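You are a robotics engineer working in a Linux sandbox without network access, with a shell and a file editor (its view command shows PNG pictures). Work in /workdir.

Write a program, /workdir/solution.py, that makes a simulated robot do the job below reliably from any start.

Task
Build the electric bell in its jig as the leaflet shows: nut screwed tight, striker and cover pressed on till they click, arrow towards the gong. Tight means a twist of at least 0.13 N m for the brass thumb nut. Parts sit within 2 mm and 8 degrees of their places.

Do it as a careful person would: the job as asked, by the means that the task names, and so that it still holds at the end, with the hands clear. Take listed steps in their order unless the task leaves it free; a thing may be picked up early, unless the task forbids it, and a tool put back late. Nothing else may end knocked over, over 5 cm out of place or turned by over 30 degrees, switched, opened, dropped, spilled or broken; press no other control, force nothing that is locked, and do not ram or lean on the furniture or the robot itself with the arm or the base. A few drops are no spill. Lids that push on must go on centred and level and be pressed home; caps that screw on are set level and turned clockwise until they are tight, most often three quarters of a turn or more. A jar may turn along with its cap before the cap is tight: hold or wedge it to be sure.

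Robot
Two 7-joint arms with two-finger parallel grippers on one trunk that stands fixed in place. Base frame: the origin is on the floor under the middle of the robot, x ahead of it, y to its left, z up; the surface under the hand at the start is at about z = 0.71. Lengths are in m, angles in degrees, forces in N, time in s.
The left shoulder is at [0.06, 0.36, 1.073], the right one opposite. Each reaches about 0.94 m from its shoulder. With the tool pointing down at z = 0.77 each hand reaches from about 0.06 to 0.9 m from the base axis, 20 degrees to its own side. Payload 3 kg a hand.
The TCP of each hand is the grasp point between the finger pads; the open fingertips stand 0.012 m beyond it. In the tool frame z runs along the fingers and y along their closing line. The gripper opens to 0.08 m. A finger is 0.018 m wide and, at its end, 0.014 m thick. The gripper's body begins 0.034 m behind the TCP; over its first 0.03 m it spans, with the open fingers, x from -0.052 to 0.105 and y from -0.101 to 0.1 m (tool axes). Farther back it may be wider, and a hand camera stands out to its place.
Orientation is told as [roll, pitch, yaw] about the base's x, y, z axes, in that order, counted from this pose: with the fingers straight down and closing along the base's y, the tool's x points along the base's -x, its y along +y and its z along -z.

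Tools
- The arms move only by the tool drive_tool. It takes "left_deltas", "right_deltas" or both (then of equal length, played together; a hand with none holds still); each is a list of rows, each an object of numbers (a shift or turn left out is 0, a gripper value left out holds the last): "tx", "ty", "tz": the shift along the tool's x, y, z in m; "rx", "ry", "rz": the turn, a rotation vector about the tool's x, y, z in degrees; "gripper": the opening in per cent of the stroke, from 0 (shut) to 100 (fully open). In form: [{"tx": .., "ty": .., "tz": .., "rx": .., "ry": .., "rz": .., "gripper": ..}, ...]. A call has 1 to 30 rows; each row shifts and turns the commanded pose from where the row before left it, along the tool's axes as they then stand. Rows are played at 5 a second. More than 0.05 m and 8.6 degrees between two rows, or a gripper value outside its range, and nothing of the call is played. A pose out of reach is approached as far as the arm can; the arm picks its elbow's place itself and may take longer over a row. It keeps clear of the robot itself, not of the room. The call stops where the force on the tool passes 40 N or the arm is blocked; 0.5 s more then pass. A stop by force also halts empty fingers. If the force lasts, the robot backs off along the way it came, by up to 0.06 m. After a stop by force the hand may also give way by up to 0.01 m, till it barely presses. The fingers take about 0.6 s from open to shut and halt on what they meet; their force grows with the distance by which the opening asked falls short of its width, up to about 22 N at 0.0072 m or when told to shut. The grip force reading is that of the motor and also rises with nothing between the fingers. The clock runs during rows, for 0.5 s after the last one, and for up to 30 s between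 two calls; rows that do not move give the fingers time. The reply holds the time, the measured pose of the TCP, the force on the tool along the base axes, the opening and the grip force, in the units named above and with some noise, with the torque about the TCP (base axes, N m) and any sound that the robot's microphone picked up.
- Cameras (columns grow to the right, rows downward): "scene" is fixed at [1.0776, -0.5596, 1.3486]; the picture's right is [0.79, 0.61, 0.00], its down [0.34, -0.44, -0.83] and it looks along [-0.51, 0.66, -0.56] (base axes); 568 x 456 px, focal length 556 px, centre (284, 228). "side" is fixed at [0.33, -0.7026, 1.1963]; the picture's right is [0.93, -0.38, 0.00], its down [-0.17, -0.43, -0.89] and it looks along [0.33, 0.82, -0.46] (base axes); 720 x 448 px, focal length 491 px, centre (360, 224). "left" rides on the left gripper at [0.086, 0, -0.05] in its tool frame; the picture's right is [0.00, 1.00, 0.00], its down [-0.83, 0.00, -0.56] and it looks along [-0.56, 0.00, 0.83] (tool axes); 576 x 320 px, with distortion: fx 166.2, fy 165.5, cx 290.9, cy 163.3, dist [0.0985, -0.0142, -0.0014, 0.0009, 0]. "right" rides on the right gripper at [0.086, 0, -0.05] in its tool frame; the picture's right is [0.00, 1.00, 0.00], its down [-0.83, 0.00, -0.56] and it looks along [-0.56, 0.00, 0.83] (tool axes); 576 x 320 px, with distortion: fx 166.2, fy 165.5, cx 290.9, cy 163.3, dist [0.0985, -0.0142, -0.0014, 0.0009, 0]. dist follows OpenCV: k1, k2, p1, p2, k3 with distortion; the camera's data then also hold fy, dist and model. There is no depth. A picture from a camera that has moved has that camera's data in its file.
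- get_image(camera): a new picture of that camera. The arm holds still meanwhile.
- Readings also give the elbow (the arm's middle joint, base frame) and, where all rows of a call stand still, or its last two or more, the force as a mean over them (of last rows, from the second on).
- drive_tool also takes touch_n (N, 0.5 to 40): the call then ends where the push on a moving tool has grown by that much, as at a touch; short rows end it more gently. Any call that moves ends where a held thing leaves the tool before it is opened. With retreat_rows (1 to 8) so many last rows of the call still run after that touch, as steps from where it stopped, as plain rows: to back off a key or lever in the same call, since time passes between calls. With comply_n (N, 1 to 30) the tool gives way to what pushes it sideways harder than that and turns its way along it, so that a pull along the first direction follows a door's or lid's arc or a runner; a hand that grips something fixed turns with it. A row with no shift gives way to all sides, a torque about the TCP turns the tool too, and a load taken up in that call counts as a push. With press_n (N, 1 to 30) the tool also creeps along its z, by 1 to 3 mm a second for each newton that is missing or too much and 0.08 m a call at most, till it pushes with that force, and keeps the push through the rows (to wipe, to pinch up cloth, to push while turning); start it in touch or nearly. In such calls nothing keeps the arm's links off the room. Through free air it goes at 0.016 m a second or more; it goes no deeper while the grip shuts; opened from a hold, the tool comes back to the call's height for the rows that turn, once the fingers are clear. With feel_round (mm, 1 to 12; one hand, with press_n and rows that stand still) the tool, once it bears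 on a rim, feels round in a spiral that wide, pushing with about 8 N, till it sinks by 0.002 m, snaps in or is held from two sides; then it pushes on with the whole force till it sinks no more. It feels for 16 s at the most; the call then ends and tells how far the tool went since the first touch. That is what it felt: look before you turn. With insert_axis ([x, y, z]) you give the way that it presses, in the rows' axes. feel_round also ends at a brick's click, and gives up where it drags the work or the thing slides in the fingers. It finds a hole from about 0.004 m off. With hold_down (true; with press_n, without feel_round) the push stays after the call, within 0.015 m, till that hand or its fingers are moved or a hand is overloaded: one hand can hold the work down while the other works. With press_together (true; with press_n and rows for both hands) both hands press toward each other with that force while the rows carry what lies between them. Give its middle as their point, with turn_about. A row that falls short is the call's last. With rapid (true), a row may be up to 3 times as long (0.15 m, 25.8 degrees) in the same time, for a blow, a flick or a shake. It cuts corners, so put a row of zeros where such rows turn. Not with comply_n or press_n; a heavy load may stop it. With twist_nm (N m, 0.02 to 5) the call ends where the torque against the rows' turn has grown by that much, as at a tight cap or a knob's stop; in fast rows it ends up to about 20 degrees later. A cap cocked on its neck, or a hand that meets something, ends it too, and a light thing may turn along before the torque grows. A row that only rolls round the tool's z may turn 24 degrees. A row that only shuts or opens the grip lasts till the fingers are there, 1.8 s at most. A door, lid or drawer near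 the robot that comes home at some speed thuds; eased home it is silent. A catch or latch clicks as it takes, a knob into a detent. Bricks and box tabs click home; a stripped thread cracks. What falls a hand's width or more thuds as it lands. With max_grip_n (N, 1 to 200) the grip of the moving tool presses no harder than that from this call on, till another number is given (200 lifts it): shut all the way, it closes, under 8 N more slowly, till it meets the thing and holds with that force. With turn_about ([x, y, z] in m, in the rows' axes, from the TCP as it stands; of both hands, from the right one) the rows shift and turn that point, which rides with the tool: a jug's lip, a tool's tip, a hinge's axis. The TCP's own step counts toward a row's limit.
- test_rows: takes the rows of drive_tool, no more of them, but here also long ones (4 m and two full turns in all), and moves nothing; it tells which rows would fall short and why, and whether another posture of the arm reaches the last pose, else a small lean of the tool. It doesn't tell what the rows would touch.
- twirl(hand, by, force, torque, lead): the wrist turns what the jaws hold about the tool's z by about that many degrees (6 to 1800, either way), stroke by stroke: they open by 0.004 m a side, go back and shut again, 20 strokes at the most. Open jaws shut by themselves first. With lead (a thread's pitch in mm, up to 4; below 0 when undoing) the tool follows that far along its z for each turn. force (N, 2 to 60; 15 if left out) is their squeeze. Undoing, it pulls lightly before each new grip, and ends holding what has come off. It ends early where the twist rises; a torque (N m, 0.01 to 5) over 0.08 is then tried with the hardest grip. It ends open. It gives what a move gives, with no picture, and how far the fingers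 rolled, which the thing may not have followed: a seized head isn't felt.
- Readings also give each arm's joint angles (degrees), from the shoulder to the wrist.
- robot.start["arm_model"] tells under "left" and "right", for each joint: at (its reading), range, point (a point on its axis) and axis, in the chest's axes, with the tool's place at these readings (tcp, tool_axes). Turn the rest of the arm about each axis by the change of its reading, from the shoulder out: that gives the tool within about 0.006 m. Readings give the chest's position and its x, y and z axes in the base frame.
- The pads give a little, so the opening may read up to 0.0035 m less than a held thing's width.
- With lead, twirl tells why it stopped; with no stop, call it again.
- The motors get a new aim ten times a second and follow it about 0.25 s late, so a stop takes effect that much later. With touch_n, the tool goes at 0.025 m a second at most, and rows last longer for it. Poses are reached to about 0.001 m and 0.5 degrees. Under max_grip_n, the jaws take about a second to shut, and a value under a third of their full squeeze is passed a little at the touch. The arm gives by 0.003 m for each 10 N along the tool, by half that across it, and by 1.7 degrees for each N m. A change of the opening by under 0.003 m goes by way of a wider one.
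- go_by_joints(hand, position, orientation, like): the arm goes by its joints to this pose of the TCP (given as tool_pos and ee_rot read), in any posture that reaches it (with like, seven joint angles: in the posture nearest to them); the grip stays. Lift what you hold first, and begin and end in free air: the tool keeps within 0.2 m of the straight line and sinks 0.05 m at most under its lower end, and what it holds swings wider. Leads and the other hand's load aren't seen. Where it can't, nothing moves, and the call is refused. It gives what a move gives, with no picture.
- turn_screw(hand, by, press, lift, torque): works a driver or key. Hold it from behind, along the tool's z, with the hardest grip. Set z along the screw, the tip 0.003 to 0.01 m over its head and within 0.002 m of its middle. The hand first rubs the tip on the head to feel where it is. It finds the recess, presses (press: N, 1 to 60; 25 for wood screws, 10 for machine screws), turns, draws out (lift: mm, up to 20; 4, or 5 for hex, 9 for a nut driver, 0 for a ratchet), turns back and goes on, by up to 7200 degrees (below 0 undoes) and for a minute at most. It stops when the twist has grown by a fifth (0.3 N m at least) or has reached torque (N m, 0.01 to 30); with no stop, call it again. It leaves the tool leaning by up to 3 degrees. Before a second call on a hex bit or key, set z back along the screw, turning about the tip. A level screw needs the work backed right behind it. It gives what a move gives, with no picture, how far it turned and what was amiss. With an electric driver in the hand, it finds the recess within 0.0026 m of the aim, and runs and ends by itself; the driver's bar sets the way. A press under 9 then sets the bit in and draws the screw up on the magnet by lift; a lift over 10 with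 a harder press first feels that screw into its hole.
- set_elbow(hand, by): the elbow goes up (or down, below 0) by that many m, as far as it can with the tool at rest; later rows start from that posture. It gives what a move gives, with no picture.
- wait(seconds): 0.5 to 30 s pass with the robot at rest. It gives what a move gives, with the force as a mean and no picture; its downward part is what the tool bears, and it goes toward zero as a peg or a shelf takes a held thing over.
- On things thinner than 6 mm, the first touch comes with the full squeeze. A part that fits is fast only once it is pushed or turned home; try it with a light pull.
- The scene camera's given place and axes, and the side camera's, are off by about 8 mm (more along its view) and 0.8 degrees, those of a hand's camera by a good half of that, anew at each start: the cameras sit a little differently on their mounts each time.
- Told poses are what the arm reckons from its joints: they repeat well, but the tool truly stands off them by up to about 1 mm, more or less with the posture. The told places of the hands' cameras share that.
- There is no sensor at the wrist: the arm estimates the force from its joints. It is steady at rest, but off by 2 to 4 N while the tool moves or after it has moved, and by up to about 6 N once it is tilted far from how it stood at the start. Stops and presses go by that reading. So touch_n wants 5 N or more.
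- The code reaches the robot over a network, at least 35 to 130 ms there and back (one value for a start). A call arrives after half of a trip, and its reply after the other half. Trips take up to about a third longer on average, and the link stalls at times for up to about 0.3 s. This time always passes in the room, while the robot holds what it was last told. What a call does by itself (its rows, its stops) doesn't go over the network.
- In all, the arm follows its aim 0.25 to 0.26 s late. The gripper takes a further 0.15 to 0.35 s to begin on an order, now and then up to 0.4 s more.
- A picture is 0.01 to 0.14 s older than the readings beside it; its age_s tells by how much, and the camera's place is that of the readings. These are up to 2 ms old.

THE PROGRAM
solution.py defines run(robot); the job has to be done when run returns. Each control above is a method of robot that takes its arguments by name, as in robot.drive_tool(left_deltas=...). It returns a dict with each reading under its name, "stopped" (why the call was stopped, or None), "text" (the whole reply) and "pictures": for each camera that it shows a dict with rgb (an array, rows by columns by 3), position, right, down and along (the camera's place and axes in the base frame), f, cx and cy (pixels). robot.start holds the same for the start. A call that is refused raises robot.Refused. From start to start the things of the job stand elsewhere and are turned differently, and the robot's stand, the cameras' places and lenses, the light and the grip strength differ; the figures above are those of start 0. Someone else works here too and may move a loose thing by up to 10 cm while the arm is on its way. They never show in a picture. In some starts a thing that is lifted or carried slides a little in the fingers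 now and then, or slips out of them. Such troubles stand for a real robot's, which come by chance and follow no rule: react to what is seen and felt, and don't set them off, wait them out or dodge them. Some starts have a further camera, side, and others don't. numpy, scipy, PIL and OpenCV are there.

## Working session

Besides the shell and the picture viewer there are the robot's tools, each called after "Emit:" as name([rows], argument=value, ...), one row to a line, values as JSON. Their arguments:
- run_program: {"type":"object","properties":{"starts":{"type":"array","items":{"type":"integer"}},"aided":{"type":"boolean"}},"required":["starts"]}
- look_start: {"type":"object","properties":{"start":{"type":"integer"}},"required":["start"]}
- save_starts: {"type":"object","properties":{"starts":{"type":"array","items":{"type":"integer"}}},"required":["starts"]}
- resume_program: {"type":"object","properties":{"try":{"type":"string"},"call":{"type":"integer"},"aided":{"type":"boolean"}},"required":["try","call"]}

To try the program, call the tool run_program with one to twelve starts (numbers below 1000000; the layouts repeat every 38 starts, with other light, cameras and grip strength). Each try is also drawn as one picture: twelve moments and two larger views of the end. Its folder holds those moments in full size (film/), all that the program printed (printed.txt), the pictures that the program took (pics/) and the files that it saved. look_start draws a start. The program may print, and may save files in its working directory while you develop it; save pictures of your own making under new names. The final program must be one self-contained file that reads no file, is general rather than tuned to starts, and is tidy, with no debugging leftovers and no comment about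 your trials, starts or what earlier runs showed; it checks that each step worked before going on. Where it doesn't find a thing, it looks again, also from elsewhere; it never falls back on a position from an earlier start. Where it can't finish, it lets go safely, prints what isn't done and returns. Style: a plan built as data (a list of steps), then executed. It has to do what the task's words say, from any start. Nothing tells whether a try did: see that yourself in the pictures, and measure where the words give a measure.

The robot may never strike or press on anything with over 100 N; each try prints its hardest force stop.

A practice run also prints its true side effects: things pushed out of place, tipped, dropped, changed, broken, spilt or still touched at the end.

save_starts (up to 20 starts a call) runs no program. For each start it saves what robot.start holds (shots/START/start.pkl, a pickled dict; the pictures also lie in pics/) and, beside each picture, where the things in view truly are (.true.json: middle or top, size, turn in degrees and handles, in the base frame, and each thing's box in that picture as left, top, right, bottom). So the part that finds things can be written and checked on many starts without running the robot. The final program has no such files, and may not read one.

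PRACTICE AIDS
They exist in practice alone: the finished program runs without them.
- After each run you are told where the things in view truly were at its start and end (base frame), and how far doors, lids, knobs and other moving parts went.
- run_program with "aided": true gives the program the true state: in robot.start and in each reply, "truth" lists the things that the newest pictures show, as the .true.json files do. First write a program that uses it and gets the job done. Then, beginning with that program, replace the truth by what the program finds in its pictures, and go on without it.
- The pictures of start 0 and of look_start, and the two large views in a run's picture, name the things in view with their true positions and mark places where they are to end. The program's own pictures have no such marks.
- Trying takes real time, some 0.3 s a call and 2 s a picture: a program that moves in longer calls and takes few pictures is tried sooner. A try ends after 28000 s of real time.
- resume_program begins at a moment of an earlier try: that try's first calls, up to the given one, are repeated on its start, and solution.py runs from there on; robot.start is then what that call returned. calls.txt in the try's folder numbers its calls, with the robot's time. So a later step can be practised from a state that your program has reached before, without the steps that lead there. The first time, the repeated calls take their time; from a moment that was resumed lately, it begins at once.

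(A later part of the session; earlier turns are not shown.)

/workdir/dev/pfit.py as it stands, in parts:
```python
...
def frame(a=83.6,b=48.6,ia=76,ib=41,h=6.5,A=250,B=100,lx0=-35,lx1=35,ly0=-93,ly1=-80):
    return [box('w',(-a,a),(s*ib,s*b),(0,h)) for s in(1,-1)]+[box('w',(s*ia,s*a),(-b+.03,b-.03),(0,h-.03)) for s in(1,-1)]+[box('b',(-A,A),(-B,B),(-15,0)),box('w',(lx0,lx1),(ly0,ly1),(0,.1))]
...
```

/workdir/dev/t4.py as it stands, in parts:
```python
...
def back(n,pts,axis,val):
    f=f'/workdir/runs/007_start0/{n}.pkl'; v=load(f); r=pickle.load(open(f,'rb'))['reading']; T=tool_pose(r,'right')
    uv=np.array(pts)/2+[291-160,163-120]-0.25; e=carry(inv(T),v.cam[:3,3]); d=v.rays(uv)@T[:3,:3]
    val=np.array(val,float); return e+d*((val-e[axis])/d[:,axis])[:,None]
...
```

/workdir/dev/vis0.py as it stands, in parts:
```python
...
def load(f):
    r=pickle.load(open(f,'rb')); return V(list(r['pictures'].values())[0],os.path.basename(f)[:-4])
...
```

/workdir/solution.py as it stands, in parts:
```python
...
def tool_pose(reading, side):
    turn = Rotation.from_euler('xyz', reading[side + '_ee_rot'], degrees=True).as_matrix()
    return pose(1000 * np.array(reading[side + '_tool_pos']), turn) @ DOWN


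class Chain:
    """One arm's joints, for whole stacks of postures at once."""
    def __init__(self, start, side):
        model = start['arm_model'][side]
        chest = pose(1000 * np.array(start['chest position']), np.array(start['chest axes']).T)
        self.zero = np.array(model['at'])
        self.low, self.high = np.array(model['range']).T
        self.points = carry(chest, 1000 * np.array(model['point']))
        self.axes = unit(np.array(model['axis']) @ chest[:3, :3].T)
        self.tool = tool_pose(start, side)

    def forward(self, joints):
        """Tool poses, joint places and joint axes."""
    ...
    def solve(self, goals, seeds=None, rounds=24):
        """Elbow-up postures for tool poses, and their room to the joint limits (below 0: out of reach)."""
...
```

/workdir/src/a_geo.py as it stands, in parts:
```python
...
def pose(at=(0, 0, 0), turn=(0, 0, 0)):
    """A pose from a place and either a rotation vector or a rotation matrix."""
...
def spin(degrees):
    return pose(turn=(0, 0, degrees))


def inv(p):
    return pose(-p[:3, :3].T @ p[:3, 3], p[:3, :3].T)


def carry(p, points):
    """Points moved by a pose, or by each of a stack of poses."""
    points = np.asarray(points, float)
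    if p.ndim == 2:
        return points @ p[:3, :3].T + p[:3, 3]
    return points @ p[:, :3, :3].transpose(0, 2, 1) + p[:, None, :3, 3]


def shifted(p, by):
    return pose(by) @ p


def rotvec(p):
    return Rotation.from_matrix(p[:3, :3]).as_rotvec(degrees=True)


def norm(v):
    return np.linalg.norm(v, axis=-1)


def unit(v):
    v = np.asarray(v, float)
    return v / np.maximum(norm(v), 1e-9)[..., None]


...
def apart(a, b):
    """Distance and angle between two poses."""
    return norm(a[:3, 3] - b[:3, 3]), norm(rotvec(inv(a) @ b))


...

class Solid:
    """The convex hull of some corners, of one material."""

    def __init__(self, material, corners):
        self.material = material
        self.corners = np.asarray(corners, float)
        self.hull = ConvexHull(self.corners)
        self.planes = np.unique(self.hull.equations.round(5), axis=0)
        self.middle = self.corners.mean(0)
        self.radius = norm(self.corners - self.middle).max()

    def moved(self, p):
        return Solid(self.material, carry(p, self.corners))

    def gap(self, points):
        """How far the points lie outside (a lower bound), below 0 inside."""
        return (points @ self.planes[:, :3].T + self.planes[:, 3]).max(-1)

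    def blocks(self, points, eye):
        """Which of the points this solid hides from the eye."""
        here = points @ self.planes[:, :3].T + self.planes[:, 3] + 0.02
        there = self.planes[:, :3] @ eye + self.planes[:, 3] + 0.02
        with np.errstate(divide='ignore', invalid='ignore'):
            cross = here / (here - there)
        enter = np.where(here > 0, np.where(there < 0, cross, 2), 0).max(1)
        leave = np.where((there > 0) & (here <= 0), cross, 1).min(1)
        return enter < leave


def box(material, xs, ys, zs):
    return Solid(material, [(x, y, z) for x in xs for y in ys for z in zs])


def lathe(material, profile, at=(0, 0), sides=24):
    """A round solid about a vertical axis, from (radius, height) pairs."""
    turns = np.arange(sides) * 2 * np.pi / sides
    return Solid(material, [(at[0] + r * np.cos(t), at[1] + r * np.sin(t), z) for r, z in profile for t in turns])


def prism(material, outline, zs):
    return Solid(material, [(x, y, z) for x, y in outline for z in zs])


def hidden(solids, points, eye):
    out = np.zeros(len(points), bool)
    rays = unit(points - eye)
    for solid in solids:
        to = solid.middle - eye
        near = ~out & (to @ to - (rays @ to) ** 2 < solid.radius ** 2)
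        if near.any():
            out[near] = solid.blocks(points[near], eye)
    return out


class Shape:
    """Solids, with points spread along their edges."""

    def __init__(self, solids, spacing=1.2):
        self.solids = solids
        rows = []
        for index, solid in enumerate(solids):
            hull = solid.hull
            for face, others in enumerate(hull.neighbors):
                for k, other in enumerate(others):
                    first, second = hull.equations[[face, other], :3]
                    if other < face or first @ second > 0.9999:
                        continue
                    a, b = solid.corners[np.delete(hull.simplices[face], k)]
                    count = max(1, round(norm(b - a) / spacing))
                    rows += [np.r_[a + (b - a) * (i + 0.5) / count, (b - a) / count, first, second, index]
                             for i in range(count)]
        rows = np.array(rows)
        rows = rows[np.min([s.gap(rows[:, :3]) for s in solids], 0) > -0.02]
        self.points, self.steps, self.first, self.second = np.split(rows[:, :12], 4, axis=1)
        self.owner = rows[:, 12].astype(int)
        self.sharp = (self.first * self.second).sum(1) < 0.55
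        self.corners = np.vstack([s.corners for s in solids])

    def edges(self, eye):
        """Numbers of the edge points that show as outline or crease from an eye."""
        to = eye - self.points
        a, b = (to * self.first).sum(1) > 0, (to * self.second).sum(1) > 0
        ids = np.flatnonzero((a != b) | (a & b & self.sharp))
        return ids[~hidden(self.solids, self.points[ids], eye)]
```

View /workdir/pics/m.png

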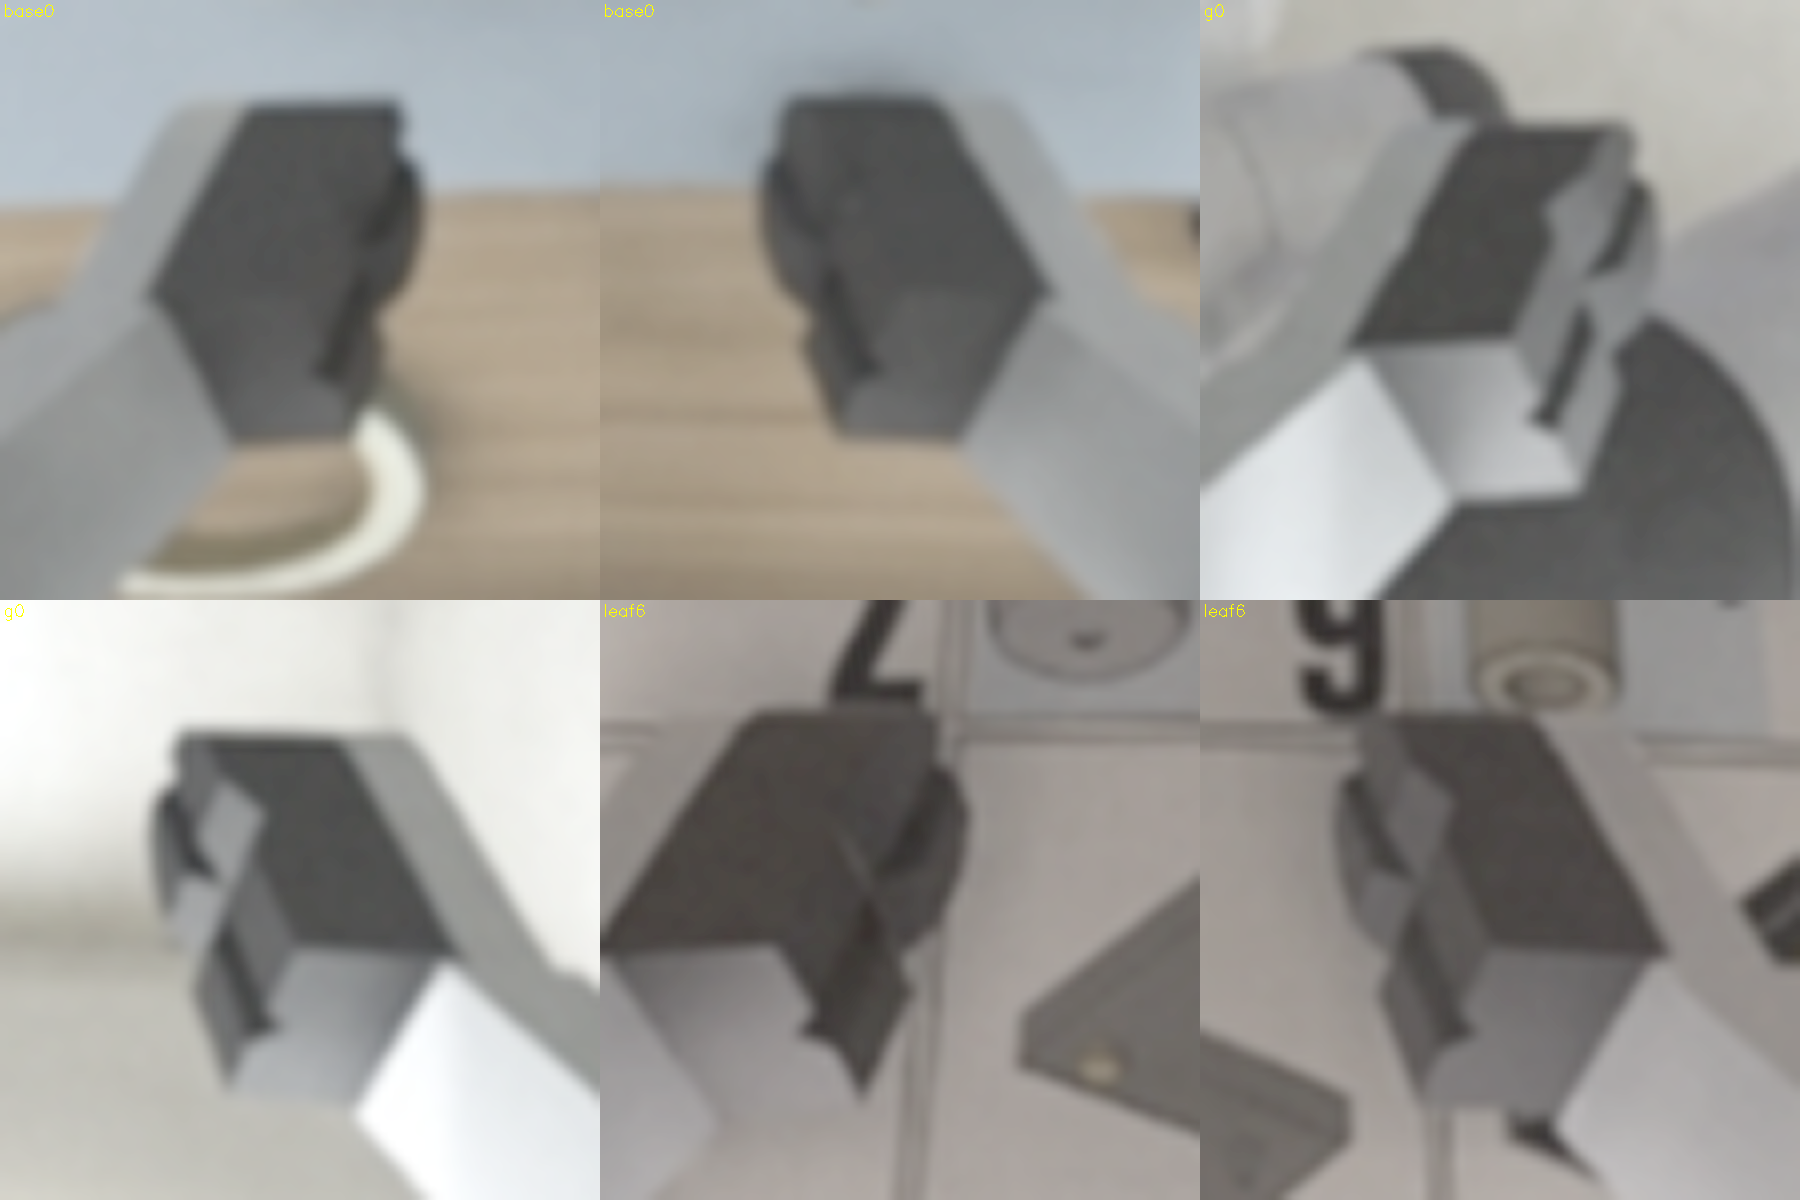

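```bash
cd /workdir; df -h . | tail -1
python3 - <<'E'
import re
s=open('/workdir/src/a_geo.py').read()
a=s.index('class Shape:')
s=s[:a]+'''class Shape:
    """Solids, with points spread along their edges."""

    def __init__(self, solids, spacing=1.2):
        self.solids = solids
        rows = []
        for solid in solids:
            hull = solid.hull
            thick = -solid.gap(solid.middle) > 0.1
            for face, others in enumerate(hull.neighbors):
                for k, other in enumerate(others):
                    first, second = hull.equations[[face, other], :3]
                    if other < face or first @ second > 0.9999:
                        continue
                    a, b = solid.corners[np.delete(hull.simplices[face], k)]
                    count = max(1, round(norm(b - a) / spacing))
                    rest = np.r_[(b - a) / count, first, second, thick and first @ second < 0.55,
                                 STANDS_OUT.get(solid.material, 0)]
                    rows += [np.r_[a + (b - a) * (i + 0.5) / count, rest] for i in range(count)]
        rows = np.array(rows)
        rows = rows[np.min([s.gap(rows[:, :3]) for s in solids], 0) > -0.02]
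        self.points, self.steps, self.first, self.second = np.split(rows[:, :12], 4, axis=1)
        self.sharp, self.sign = rows[:, 12] > 0, rows[:, 13]
        self.corners = np.vstack([s.corners for s in solids])
        self.middle = (self.corners.min(0) + self.corners.max(0)) / 2
        self.radius = norm(self.corners - self.middle).max()

    def edges(self, eye):
        """Numbers of the edge points that show from an eye, and which of these are outline rather than crease."""
        to = eye - self.points
        a, b = (to * self.first).sum(1) > 0, (to * self.second).sum(1) > 0
        ids = np.flatnonzero((a != b) | (a & b & self.sharp))
        ids = ids[~hidden(self.solids, self.points[ids], eye)]
        return ids, (a != b)[ids]
'''
s=s.replace('''class Solid:
''','''STANDS_OUT = {'print': 1, 'hole': -1, 'pad': -1}      # materials that are always lighter or darker than their surround


class Solid:
''')
s=s.replace('''def hidden(solids''','''def mirrored(solid):
    """A solid and its mirror image in y."""
    return [solid, Solid(solid.material, solid.corners * (1, -1, 1))]


def skin(solids, spacing):
    """Points spread evenly over the outside of some solids, with their normals and materials."""
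    chance = np.random.default_rng(0)
    points, normals, materials = [], [], []
    for solid in solids:
        faces = solid.corners[solid.hull.simplices]
        areas = norm(np.cross(faces[:, 1] - faces[:, 0], faces[:, 2] - faces[:, 0])) / 2
        count = max(4, round(areas.sum() / spacing ** 2))
        picks = np.searchsorted(np.cumsum(areas), (np.arange(count) + 0.5) / count * areas.sum())
        points.append((faces[picks] * chance.dirichlet((1, 1, 1), count)[:, :, None]).sum(1))
        normals.append(solid.hull.equations[picks, :3])
        materials += [solid.material] * count
    points, normals = np.vstack(points), np.vstack(normals)
    outside = np.min([s.gap(points + 0.01 * normals) for s in solids], 0) > 0
    return points[outside], normals[outside], np.array(materials)[outside]


def hidden(solids''')
s=s.replace('''def rotvec(p):''','''def nudged(p, step, about):
    """A pose after a small shift and turn (six numbers) about a point."""
    return pose(about + step[:3], step[3:]) @ shifted(p, -about)


def rotvec(p):''')
open('/workdir/src/a_geo.py','w').write(s)
E
cat > src/b_kit.py <<'E'
# ---------------------------------------------------------------- the kit, the bench and the hand
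# The jig's frame has its origin under the middle of the bell's base, on top of the board;
# x runs towards the gong, y away from the robot. A part's frame lies parallel to it once the part is built in.

BENCH_Z = -15
STUD_X, YOKE_X, PILLAR_X, COVER_X = 36, -29.3, -56.3, -39.3
TIP = 11.85


def rounded(a, b, r):
    return [(i * (a - r + r * np.cos(t)), j * (b - r + r * np.sin(t)))
            for i in (1, -1) for j in (1, -1) for t in np.radians([0, 22.5, 45, 67.5, 90])]


def dot(material, radius, z, at=(0, 0)):
    return lathe(material, [(radius, z - 0.06), (radius, z + 0.06)], at, 16)


def rim(material, outer, inner, zs):
    """A rectangular frame, as four mitred bars."""
    (a, b), (c, d) = outer, inner
    return (mirrored(prism(material, [(-a, b), (a, b), (c, d), (-c, d)], zs))
            + [prism(material, [(s * a, -b), (s * a, b), (s * c, d), (s * c, -d)], zs) for s in (1, -1)])


BOARD = [box('board', (-250, 250), (-100, 100), (BENCH_Z, 0))]
FITTINGS = (rim('white', (83.7, 48.7), (75.5, 40.5), (0, 6.5))
            + [box('white', (-35, 35), (-93, -81), (0, 0.1)), box('white', (-208, -192), (-6, 42), (0, 13))]
            + [lathe('steel', [(3, 0), (3, 2), (1.5, 4)], at, 8) for at in ((-203, -52), (-136, -52), (224, -52), (224, 45))])
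PILLAR = [box('black', (PILLAR_X - 6, PILLAR_X + 6), (-15.7, 15.7), (8, 38))]
BASE = ([box('black', (-75, 75), (-40, 40), (0, 8)),
         lathe('steel', [(3.75, 8), (3.75, 26)], (STUD_X, 0), 12), lathe('steel', [(2.5, 26), (2.5, 38)], (STUD_X, 0), 12)]
        + PILLAR + mirrored(lathe('steel', [(1.8, 38), (1.8, 44.5)], (PILLAR_X, 9), 12))
        + mirrored(lathe('brass', [(3.6, 8), (3.6, 11.2)], (66, 31), 12))
        + mirrored(box('black', (YOKE_X - 9.5, YOKE_X + 9.5), (10, 26.5), (8, 12))))
FURNITURE = [Solid('card', [(x, y, z) for x in (-720, -262) for y, z in ((-118, BENCH_Z), (-118, 5), (60, 255), (108, 255), (108, BENCH_Z))]),
             box('card', (-510, -272), (125, 420), (BENCH_Z, 128)),
             box('machine', (-270, 300), (250, 700), (BENCH_Z, 80)),
             box('machine', (-340, 300), (335, 700), (BENCH_Z, 245)),
             box('machine', (-700, -300), (345, 700), (BENCH_Z, 480)),
             box('machine', (-340, 300), (520, 700), (BENCH_Z, 480))]
LANDMARKS = Shape(rim('print', (83.8, 48.8), (76.9, 41.55), (6.5, 6.6)) + [box('board', (-250, 250), (-100, 100), (-0.1, 0))], 3)

YOKE = ([box('steel', (-5.85, 5.85), (-22.9, 22.9), (0, 8))]
        + mirrored(Solid('iron', [(i * r, 15 + j * r, z) for i in (1, -1) for j in (1, -1)
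                                  for r, z in ((3.5, 8), (3.5, 27.3), (2.8, 28.8))])))
COIL = [prism('black', rounded(12.8, 11.9, 7.5), (0, 1.5)), prism('black', rounded(12.8, 11.9, 7.5), (17.5, 19)),
        prism('copper', rounded(10.5, 9.8, 7), (1.5, 17.5)), box('label', (-11.8, 11.8), (-5.5, 5.5), (19, 19.04)),
        box('hole', (-3.8, 3.8), (-3.8, 3.8), (18.94, 19.1)), box('hole', (-3.8, 3.8), (-3.8, 3.8), (-0.06, 0.06))]
SPACER = [lathe('white', [(9, 0), (9, 18)]), dot('bore', 4.3, 0), dot('bore', 4.3, 18)]
GONG = [lathe('chrome', [(29, 0), (29, 7), (27, 11), (19, 14.5), (10, 16.5), (5, 17)], sides=36), dot('hole', 3.7, 17)]
NUT = [lathe('brass', [(10, 0), (10, 11), (8, 13.5)]), dot('hole', 3, 0)]
STRIKER = ([box('brass', (-6, 6), (-16, 16), (0, 11.6)), box('steel', (6, 15.3), (-7.1, 7.1), (2.2, 2.6)),
            box('steel', (15.3, 39.3), (-21, 21), (1.9, 3.6)), box('steel', (39.3, 71), (-0.6, 0.6), (3, 4.2)),
            lathe('brass', [(3.3 * np.cos(t), 3.3 * np.sin(t) - 7.3) for t in np.radians([-72, -36, 0, 36, 72])], (71, 0), 12)]
           + mirrored(dot('hole', 2.3, 11.6, (0, 9))) + mirrored(dot('hole', 2.3, 0, (0, 9))))
COVER = [box('red', (-28.9, 28.9), (-34.4, 34.4), (0, 47)), box('print', (-21, 5), (-6.8, 6.8), (47, 47.06)),
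         prism('print', [(11.9, 8.3), (11.9, -8.3), (24.4, 0)], (47, 47.06)), box('slot', (28.9, 28.96), (-3.6, 3.6), (0, 36.4))]
TAPE = [prism('tape', [(r * np.cos(t), r * np.sin(t)) for r in (38, 46) for t in np.radians([a, a + 15])], (0, 8))
        for a in range(0, 360, 15)]

PALM = [Solid('hand', [(i * x, j * y, z) for i in (1, -1) for j in (1, -1)
                       for x, y, z in ((15, 92, -34), (20, 101, -45), (24, 101, -110), (32, 30, -75), (32, 30, -110))]),
        box('hand', (-52, -30), (-16, 16), (-84, -41)),
        Solid('hand', [(x, y, z) for y in (-17, 17) for x, z in ((86, -41), (109, -64), (87, -86), (65, -58), (28, -95))]),
        lathe('hand', [(46, -95), (46, -160)], sides=12), box('hand', (-55, 55), (-95, 95), (-150, -110))]
FINGER = [box('hand', (-9, 9), (0, 14.5), (-6.5, TIP)),
          Solid('hand', [(i * x, y, z) for i in (1, -1) for x, y, z in ((9, 9, -6.5), (9, 17, -6.5), (11, 10, -34), (11, 27, -34))])]
PADS = Shape(mirrored(box('pad', (-8.75, 8.75), (40, 50), (-6.4, TIP))))
E
cat > src/d_view.py <<'E'
# ---------------------------------------------------------------- pictures, and fitting shapes to their edges

def sample(image, pixels, method=cv2.INTER_LINEAR):
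    pixels = pixels.astype(np.float32)
    return cv2.remap(image, pixels[..., 0], pixels[..., 1], method, borderMode=cv2.BORDER_REPLICATE)


def camera_pose(picture):
    axes = Rotation.from_matrix(np.c_[picture['right'], picture['down'], picture['along']])
    return pose(1000 * np.array(picture['position']), axes.as_matrix())


class View:
    """A hand camera's picture; 'told' is the tool's pose in the robot's frame."""

    def __init__(self, picture, told, opening):
        self.rgb, self.told, self.opening = picture['rgb'], told, opening
        self.size = np.array(self.rgb.shape[1::-1])
        self.focal = np.array([picture['f'], picture.get('fy', picture['f'])])
        self.centre = np.array([picture['cx'], picture['cy']]) - 0.25
        self.lens = np.array(picture.get('dist', np.zeros(5)), float)
        smooth = cv2.GaussianBlur(self.rgb.astype(np.float32), (0, 0), 0.6)
        self.slopes = [cv2.Sobel(smooth, cv2.CV_32F, 1 - k, k, scale=1 / 8) for k in (0, 1)]
        self.hand = PALM[:1] + [s for f in FINGER for s in mirrored(f.moved(pose((0, opening / 2, 0))))]
        self.put(np.eye(4), inv(told) @ camera_pose(picture))

    def put(self, tool, mount):
        """Say where the tool was in the frame that things are fitted in, and the camera on the tool."""
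        self.tool, self.mount = tool, mount
        self.eye, self.back = (tool @ mount)[:3, 3], inv(tool @ mount)

    def project(self, points):
        local = points @ self.back[:3, :3].T + self.back[:3, 3]
        depth = np.maximum(local[..., 2], 1)
        x, y = local[..., 0] / depth, local[..., 1] / depth
        square = np.minimum(x * x + y * y, 5)
        k1, k2, p1, p2 = self.lens[:4]
        bend = 1 + square * (k1 + square * k2)
        return np.stack([x * bend + 2 * p1 * x * y + p2 * (square + 2 * x * x),
                         y * bend + 2 * p2 * x * y + p1 * (square + 2 * y * y)], -1) * self.focal + self.centre

    def shows(self, points, others=()):
        """Which points are in the picture and behind neither the hand nor other solids."""
        pixels, to_tool = self.project(points), inv(self.tool)
        ok = (pixels > 3).all(1) & (pixels < self.size - 4).all(1) & (carry(self.back, points)[:, 2] > 15)
        ok[ok] = ~hidden(self.hand, carry(to_tool, points[ok]), self.mount[:3, 3])
        ok[ok] = ~hidden(others, points[ok], self.eye)
        return ok

    def match(self, points, steps, outward, reach):
        """Look across model edges for the picture's edges.

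        'outward' points to the darker side where that is known, else it is 0. Gives each edge's
        offset in pixels, how that changes as the point moves, its contrast and its length."""
        pixels = self.project(points)
        rates = np.stack([self.project(points + 0.01 * axis) - pixels for axis in np.eye(3)], 2) / 0.01
        along = (rates @ steps[:, :, None])[:, :, 0]
        across = unit(along[:, ::-1] * (-1, 1))
        pull = (across[:, None] @ rates)[:, 0]
        darker = np.sign((pull * outward).sum(1))[:, None]
        offsets = np.arange(-reach - 0.5, reach + 0.6, 0.5)
        probes = pixels[:, None] + offsets[:, None] * across[:, None]
        slope = sum(sample(self.slopes[k], probes, cv2.INTER_CUBIC) * across[:, k, None, None] for k in (0, 1))
        strength = np.where(darker == 0, norm(slope) / 3 ** 0.5, np.maximum(-darker * slope.mean(2), 0))
        inner = strength[:, 1:-1]
        peaks = inner * (inner >= strength[:, :-2]) * (inner > strength[:, 2:])
        best, rows = (peaks * np.exp(-0.8 * (offsets[1:-1] / reach) ** 2)).argmax(1), np.arange(len(points))
        before, top, after = (strength[rows, best + k] for k in range(3))
        fine = np.clip(0.5 * (before - after) / np.minimum(before - 2 * top + after, -1e-6), -1, 1)
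        return -(offsets[best + 1] + 0.5 * fine), pull, peaks[rows, best], norm(along)


def edge_terms(view, shape, at, reach, about, others=(), keep=None):
    """Normal equations for moving a shape onto its edges in one view, and the edge length found and expected."""
    ids, outline = shape.edges(carry(inv(at), view.eye))
    points = carry(at, shape.points[ids])
    ok = view.shows(points, others) if keep is None else keep[ids]
    if ok.sum() < 3:
        return np.zeros((6, 6)), np.zeros(6), 0, 0
    ids, outline, points = ids[ok], outline[ok], points[ok]
    outward = (shape.first[ids] + shape.second[ids]) * (shape.sign[ids] * outline)[:, None]
    offset, pull, contrast, length = view.match(points, shape.steps[ids] @ at[:3, :3].T, outward @ at[:3, :3].T, reach)
    trust = np.clip((contrast - 0.8) / 6, 0, 1) / (1 + (offset / max(reach / 3, 0.45)) ** 2)
    weight = trust * np.minimum(length, 2) / 0.8
    rows = np.c_[pull, np.radians(np.cross(points - about, pull))]
    return rows.T @ (rows * weight[:, None]), rows.T @ (weight * offset), trust @ length, length.sum()


def refine(shape, at, views, reaches=(3, 2, 1.5, 1.5), doubt=(10,) * 3 + (20,) * 3, others=()):
    """Fit a shape's pose to its edges. Gives the pose and the share of its edges that were found."""
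    start, prior = at, np.diag(1 / np.square(doubt))
    for reach in reaches:
        about = carry(at, shape.middle)
        square, slope, found, expected = (sum(t) for t in zip(*(edge_terms(v, shape, at, reach, about, others) for v in views)))
        moved = np.r_[about - carry(start, shape.middle), rotvec(at @ inv(start))]
        at = nudged(at, -np.linalg.solve(square + prior + np.diag([0.3] * 3 + [0.03] * 3), slope + prior @ moved), about)
    return at, found / max(expected, 20)


def twist_in(frame, about):
    """Matrix that turns a small shift and turn about a frame's origin, in its axes, into one about a point outside."""
    turn, lever = frame[:3, :3], np.radians(about - frame[:3, 3])
    return np.block([[turn, np.cross(turn.T, lever).T], [np.zeros((3, 3)), turn]])


def find_pads(views, mount):
    """Where the camera sits on the tool, roughly, from the dark pads of the open fingers."""
    view = views[0]
    view.put(np.eye(4), mount)
    ids, outline = PADS.edges(view.eye)
    ids = ids[outline & PAD_EDGES[ids]]
    points = PADS.points[ids]
    outward = view.project(points + 0.1 * (PADS.first[ids] + PADS.second[ids])) - view.project(points)
    along = unit(view.project(points + 0.1 * PADS.steps[ids]) - view.project(points))
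    outward = unit(outward - along * (outward * along).sum(1, keepdims=True))
    shifts = np.mgrid[-11:11.1:0.8, -11:11.1:0.8, -11:11.1:0.8].reshape(3, -1).T
    pixels = view.project(points - shifts[:, None])
    slopes = [np.median([v.slopes[k].mean(2) for v in views], 0) for k in (0, 1)]
    rise = sum(sample(slopes[k], pixels) * outward[:, k] for k in (0, 1))
    return shifted(mount, shifts[np.clip(rise, -5, 5).sum(1).argmax()])


PAD_EDGES = np.abs(PADS.points[:, 1]) > 42
PLAY = np.diag([0.3 ** 2] * 3 + [0.06 ** 2] * 3)       # how far a told pose may be off, mm and degrees squared


def calibrate(views, jig, mount, reaches, pads=1.0):
    """Fit the jig's pose in one arm's told frame, and its camera's pose on the tool, to the jig's edges and the pads."""
    first = mount
    for reach in reaches:
        square = np.diag([1e-3] * 3 + [30, 30, 1e-2] + [1e-2] * 3 + [2] * 3)
        slope = square @ np.r_[0, 0, 0, rotvec(jig @ spin(90)) @ jig[:3, :3] * (1, 1, 0), (inv(first) @ mount)[:3, 3], rotvec(inv(first) @ mount)]
        found = expected = 0
        for view in views:
            view.put(np.eye(4), mount)
            terms = edge_terms(view, PADS, np.eye(4), min(reach, 2), view.eye, keep=PAD_EDGES)
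            rows = np.c_[np.zeros((6, 6)), -twist_in(mount, view.eye)]
            square += rows.T @ terms[0] @ rows * pads / len(views)
            slope += rows.T @ terms[1] * pads / len(views)
            view.put(inv(jig) @ view.told, mount)
            terms = edge_terms(view, LANDMARKS, np.eye(4), reach, view.eye, PILLAR)
            slack = np.linalg.inv(np.eye(6) + terms[0] @ PLAY)
            rows = np.c_[twist_in(np.eye(4), view.eye), -twist_in(view.tool @ mount, view.eye)]
            square += rows.T @ slack @ terms[0] @ rows
            slope += rows.T @ slack @ terms[1]
            found, expected = found + terms[2], expected + terms[3]
        step = -np.linalg.solve(square, slope)
        jig, mount = jig @ pose(step[:3], step[3:6]), mount @ pose(step[6:9], step[9:])
    for view in views:
        view.put(inv(jig) @ view.told, mount)
    return jig, mount, found / max(expected, 1)


def find_jig(view):
    """The jig's rough pose in the robot's frame, by its white frame round the black base, and how well that matches."""
    view.put(view.told, view.mount)
    x, y = np.meshgrid(np.arange(200., 900, 2), np.arange(-450., 400, 2))
    grey = np.sqrt(sample(view.rgb, view.project(np.stack([x, y, np.full_like(x, 732)], -1))).astype(np.float32).min(2))
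    u, v = np.meshgrid(np.arange(-110., 111, 2), np.arange(-110., 111, 2))
    best = 0, None
    for turn in range(-120, -59, 3):
        local = np.abs(carry(spin(-turn), np.stack([u, v, 0 * u], -1)))
        outside = np.maximum(local[..., 0] - 80, local[..., 1] - 45)
        pattern = np.select([outside < -4, outside < 4, outside < 14], [-0.25, 1, -0.2], 0).astype(np.float32)
        scores = cv2.matchTemplate(grey, cv2.GaussianBlur(pattern, (0, 0), 1), cv2.TM_CCOEFF_NORMED)
        _, score, _, (column, row) = cv2.minMaxLoc(scores)
        if score > best[0]:
            best = score, pose((x[0, column + 55], y[row + 55, 0], 725), (0, 0, turn))
    return best
E
cat > src/e_map.py <<'E'
# ---------------------------------------------------------------- what stands where, for keeping clear

MAP_LOW, MAP_SIZE = np.array([-750, -450]), np.array([1500, 1150])


def stamp(heights, solids):
    """Raise a height map (one cell a millimetre) to the tops of some solids."""
    for solid in solids:
        low = np.clip(np.floor(solid.corners[:, :2].min(0) - MAP_LOW), 0, MAP_SIZE - 1).astype(int)
        high = np.clip(np.ceil(solid.corners[:, :2].max(0) - MAP_LOW), 0, MAP_SIZE - 1).astype(int) + 1
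        x, y = np.ogrid[low[0]:high[0], low[1]:high[1]]
        top, bottom = np.inf, -np.inf
        for a, b, c, d in solid.planes:
            level = -(a * (x + MAP_LOW[0]) + b * (y + MAP_LOW[1]) + d) / (c if abs(c) > 1e-6 else 1e-6)
            top, bottom = (np.minimum(top, level), bottom) if c > -1e-6 else (top, np.maximum(bottom, level))
        patch = heights[low[0]:high[0], low[1]:high[1]]
        patch[:] = np.where(top >= bottom, np.maximum(patch, top), patch)
    return heights


def height(heights, points):
    cells = np.clip(np.rint(points[..., :2] - MAP_LOW).astype(int), 0, MAP_SIZE - 1)
    return heights[cells[..., 0], cells[..., 1]]


def outer_points(solids, spacing):
    shape = Shape(solids, spacing)
    return np.vstack([shape.corners, shape.points, skin(solids, spacing)[0]])


GROUND = stamp(np.full(MAP_SIZE, BENCH_Z, np.float32), BOARD + FITTINGS + BASE)
ROOM = stamp(GROUND.copy(), FURNITURE)
PALM_POINTS = outer_points(PALM, 14)
FINGER_POINTS = np.vstack([outer_points(FINGER[:1], 3.5), outer_points(FINGER[1:], 6)])


class Clutter:
    """The room with some loose things in it."""

    def __init__(self, solids):
        self.heights = stamp(ROOM.copy(), solids)
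        self.grown = {}

    def room(self, points, margin):
        """The least height of some points over whatever lies within a margin of them."""
        if margin not in self.grown:
            form = cv2.MORPH_ELLIPSE if margin < 12 else cv2.MORPH_RECT
            self.grown[margin] = cv2.dilate(self.heights, cv2.getStructuringElement(form, (2 * margin + 1,) * 2))
        return (points[..., 2] - height(self.grown[margin], points)).min(-1)

    def hand_room(self, tools, opening, margin, load=None):
        """The least height of the hand, and of the points it carries, over things near it, for each tool pose."""
        finger = FINGER_POINTS + (0, opening / 2, 0)
        small = np.vstack([finger, finger * (1, -1, 1)] + ([] if load is None else [load]))
        return np.minimum(self.room(carry(tools, small), margin), self.room(carry(tools, PALM_POINTS), margin + 6) - 1)
E
cat > src/f_hand.py <<'E'
# ---------------------------------------------------------------- one hand

class Setback(Exception):
    """Something did not go as planned; the step starts over."""


def between(a, b, millimetres, degrees):
    """Poses on the straight way from a to b, b included."""
    distance, turn = apart(a, b)
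    count = max(1, int(np.ceil(max(distance / millimetres, turn / degrees))))
    shift, turn = b[:3, 3] - a[:3, 3], rotvec(b @ inv(a))
    return [nudged(a, np.r_[shift, turn] * k / count, a[:3, 3]) for k in range(1, count + 1)]


class Hand:
    """One arm with its gripper and camera. Poses are in the jig's frame, as this arm reckons it."""

    def __init__(self, robot, side):
        self.robot, self.side = robot, side
        self.chain = Chain(robot.start, side)
        self.reading = robot.start
        self.aim = tool_pose(robot.start, side)
        self.mount = inv(self.aim) @ camera_pose(robot.start['pictures'][side])
        self.jig = np.eye(4)
        self.load = None                                  # points of what it carries, in the tool's frame

    @property
    def tool(self):
        return inv(self.jig) @ tool_pose(self.reading, self.side)

    @property
    def goal(self):
        return inv(self.jig) @ self.aim

    @property
    def opening(self):
        return 1000 * self.reading[self.side + '_gripper_width']

    @property
    def joints(self):
        return np.array(self.reading[self.side + '_joint angles'])

    @property
    def force(self):
        return np.array(self.reading[self.side + '_wrist_force'])

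    def call(self, control, **arguments):
        """Use a control after which the commanded pose is no longer known."""
        self.reading = getattr(self.robot, control)(hand=self.side, **arguments)
        self.aim = tool_pose(self.reading, self.side)
        return self.reading

    def drive(self, poses, opening=None, **options):
        """Play one row for each pose. Gives the reason for a stop, if there was one."""
        for first in range(0, len(poses), 30):
            rows = []
            for target in poses[first:first + 30]:
                step, self.aim = inv(self.aim) @ self.jig @ target, self.jig @ target
                rows.append(dict(zip(('tx', 'ty', 'tz', 'rx', 'ry', 'rz'), np.r_[step[:3, 3] / 1000, rotvec(step)].tolist())))
            if opening is not None:
                rows[0]['gripper'] = float(np.clip(opening / 0.8, 0, 100))
            self.reading = self.robot.drive_tool(**{self.side + '_deltas': rows}, **options)
            if self.reading['stopped'] or 'press_n' in options or 'comply_n' in options:
                self.aim = tool_pose(self.reading, self.side)
            if self.reading['stopped']:
                return self.reading['stopped']
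        return None

    def move(self, target, pace=40, **options):
        return self.drive(between(self.goal, target, pace, 8), **options)

    def grip(self, opening, **options):
        return self.drive([self.goal], opening, **options)

    def trim(self, target, within=0.25):
        """Come to a pose more exactly than a plain move does."""
        for _ in range(3):
            miss = target[:3, 3] - self.tool[:3, 3]
            if norm(miss[:2]) < within and abs(miss[2]) < 2 * within or norm(miss) > 3:
                return
            self.drive([shifted(self.goal, 0.8 * miss)])

    def look(self):
        self.reading = self.robot.wait(seconds=0.5)
        picture = self.robot.get_image(camera=self.side)['pictures'][self.side]
        view = View(picture, tool_pose(self.reading, self.side), self.opening)
        view.put(self.tool, self.mount)
        return view

    def postures(self, tools, clutter, seeds=None):
        """Postures for tool poses, and their room to the joint limits; below 0 where the arm can't be."""
        joints, room = self.chain.solve(self.jig @ tools, seeds)
        points = carry(inv(self.jig), self.chain.forward(joints)[1].reshape(-1, 3)).reshape(-1, 7, 3)
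        elbow, wrist, flange = points[:, 3], points[:, 4], points[:, 6] - 70 * tools[:, :3, 2]
        links = np.stack([elbow + (wrist - elbow) * s for s in (0, 0.3, 0.6, 0.8, 1)] + [flange, flange - 70 * tools[:, :3, 2]], 1)
        return joints, np.where(clutter.room(links, 62) > 62, room, -1)

    def route(self, target, clutter):
        """A clear way to a pose: straight if that is free, else by way of a greater height."""
        start = self.goal
        for lift in (None, 30, 70, 130, 200, 300):
            ends = [start, target]
            if lift is not None:
                level = min(max(start[2, 3], target[2, 3], min(start[2, 3], target[2, 3]) + lift), 400)
                ends = [shifted(end, (0, 0, level - end[2, 3])) for end in ends]
            joints, room = self.postures(np.array(ends), clutter)
            joints[0] = self.chain.solve(self.jig @ ends[0][None], self.joints[None])[0][0]
            count = int(max(apart(*ends)[0] / 30, np.abs(joints[1] - joints[0]).max() / 6)) + 1
            share = np.linspace(0, 1, count + 1)[1:, None]
            seeds = joints[0] + (joints[1] - joints[0]) * share
            across = inv(self.jig) @ self.chain.forward(seeds)[0]
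            across[:, :3, 3] = ends[0][:3, 3] + (ends[1] - ends[0])[:3, 3] * share
            across[-1] = ends[1]
            if room[1] < 0 or self.postures(across, clutter, seeds)[1].min() < 0:
                continue
            fine = np.array([p for a, b in zip([ends[0], *across], across) for p in between(a, b, 10, 4)])
            down = np.array(between(ends[1], target, 10, 4))
            if (clutter.hand_room(fine, self.opening, 8, self.load).min() > 6
                    and clutter.hand_room(down, self.opening, 2, self.load).min() > 0):
                corners = [start, ends[0], *across, target]
                return [p for a, b in zip(corners, corners[1:]) if max(apart(a, b)) > 0.01 for p in between(a, b, 45, 8.4)]
        return None

    def travel(self, target, clutter, **options):
        way = self.route(target, clutter)
        if way is None:
            raise Setback('no clear way for the %s hand' % self.side)
        stop = self.drive(way, **options)
        if stop:
            raise Setback(stop)

    def facing(self, spot, heading, lean, distance):
        """The tool pose that has the camera look at a spot, heading that way and leaning that far from straight down."""
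        camera = spin(heading - 90) @ pose(turn=(180 + lean, 0, 0)) @ spin(180)
        return pose(spot) @ camera @ pose((0, 0, -distance)) @ inv(self.mount)
E
cat > dev/build.sh <<'E'
#!/bin/bash
# build.sh [extra files...] : concatenate src into solution.py
cd /workdir; python3 - "$@" <<'P'
import sys,glob
fs=sorted(glob.glob('src/[a-z]_*.py'))+sys.argv[1:]
open('solution.py','w').write('\n\n'.join(open(f).read().rstrip('\n')+'\n' for f in fs))
P
E
chmod +x dev/build.sh; dev/build.sh; time python3 - <<'E'
from solution import *
import pickle
class R: start=pickle.load(open('shots/0/start.pkl','rb'))
h=Hand(R,'right'); h.jig=pose((535,-27,725),(0,0,-90))
T=h.facing((0,0,0),90,34,130); print(np.round(h.jig@T,2))
import time;t=time.time(); c=Clutter([]); w=h.route(T,c); print(len(w),time.time()-t)
E
```

```text
/dev/vda        252G  1.7G   80G   2% /
[[ -1.     0.    -0.   549.05]
 [  0.     1.     0.   -29.66]
 [  0.     0.    -1.   782.61]
 [  0.     0.     0.     1.  ]]
12 0.1415104866027832
real	0m0.953s
user	0m0.866s
sys	0m0.131s
```

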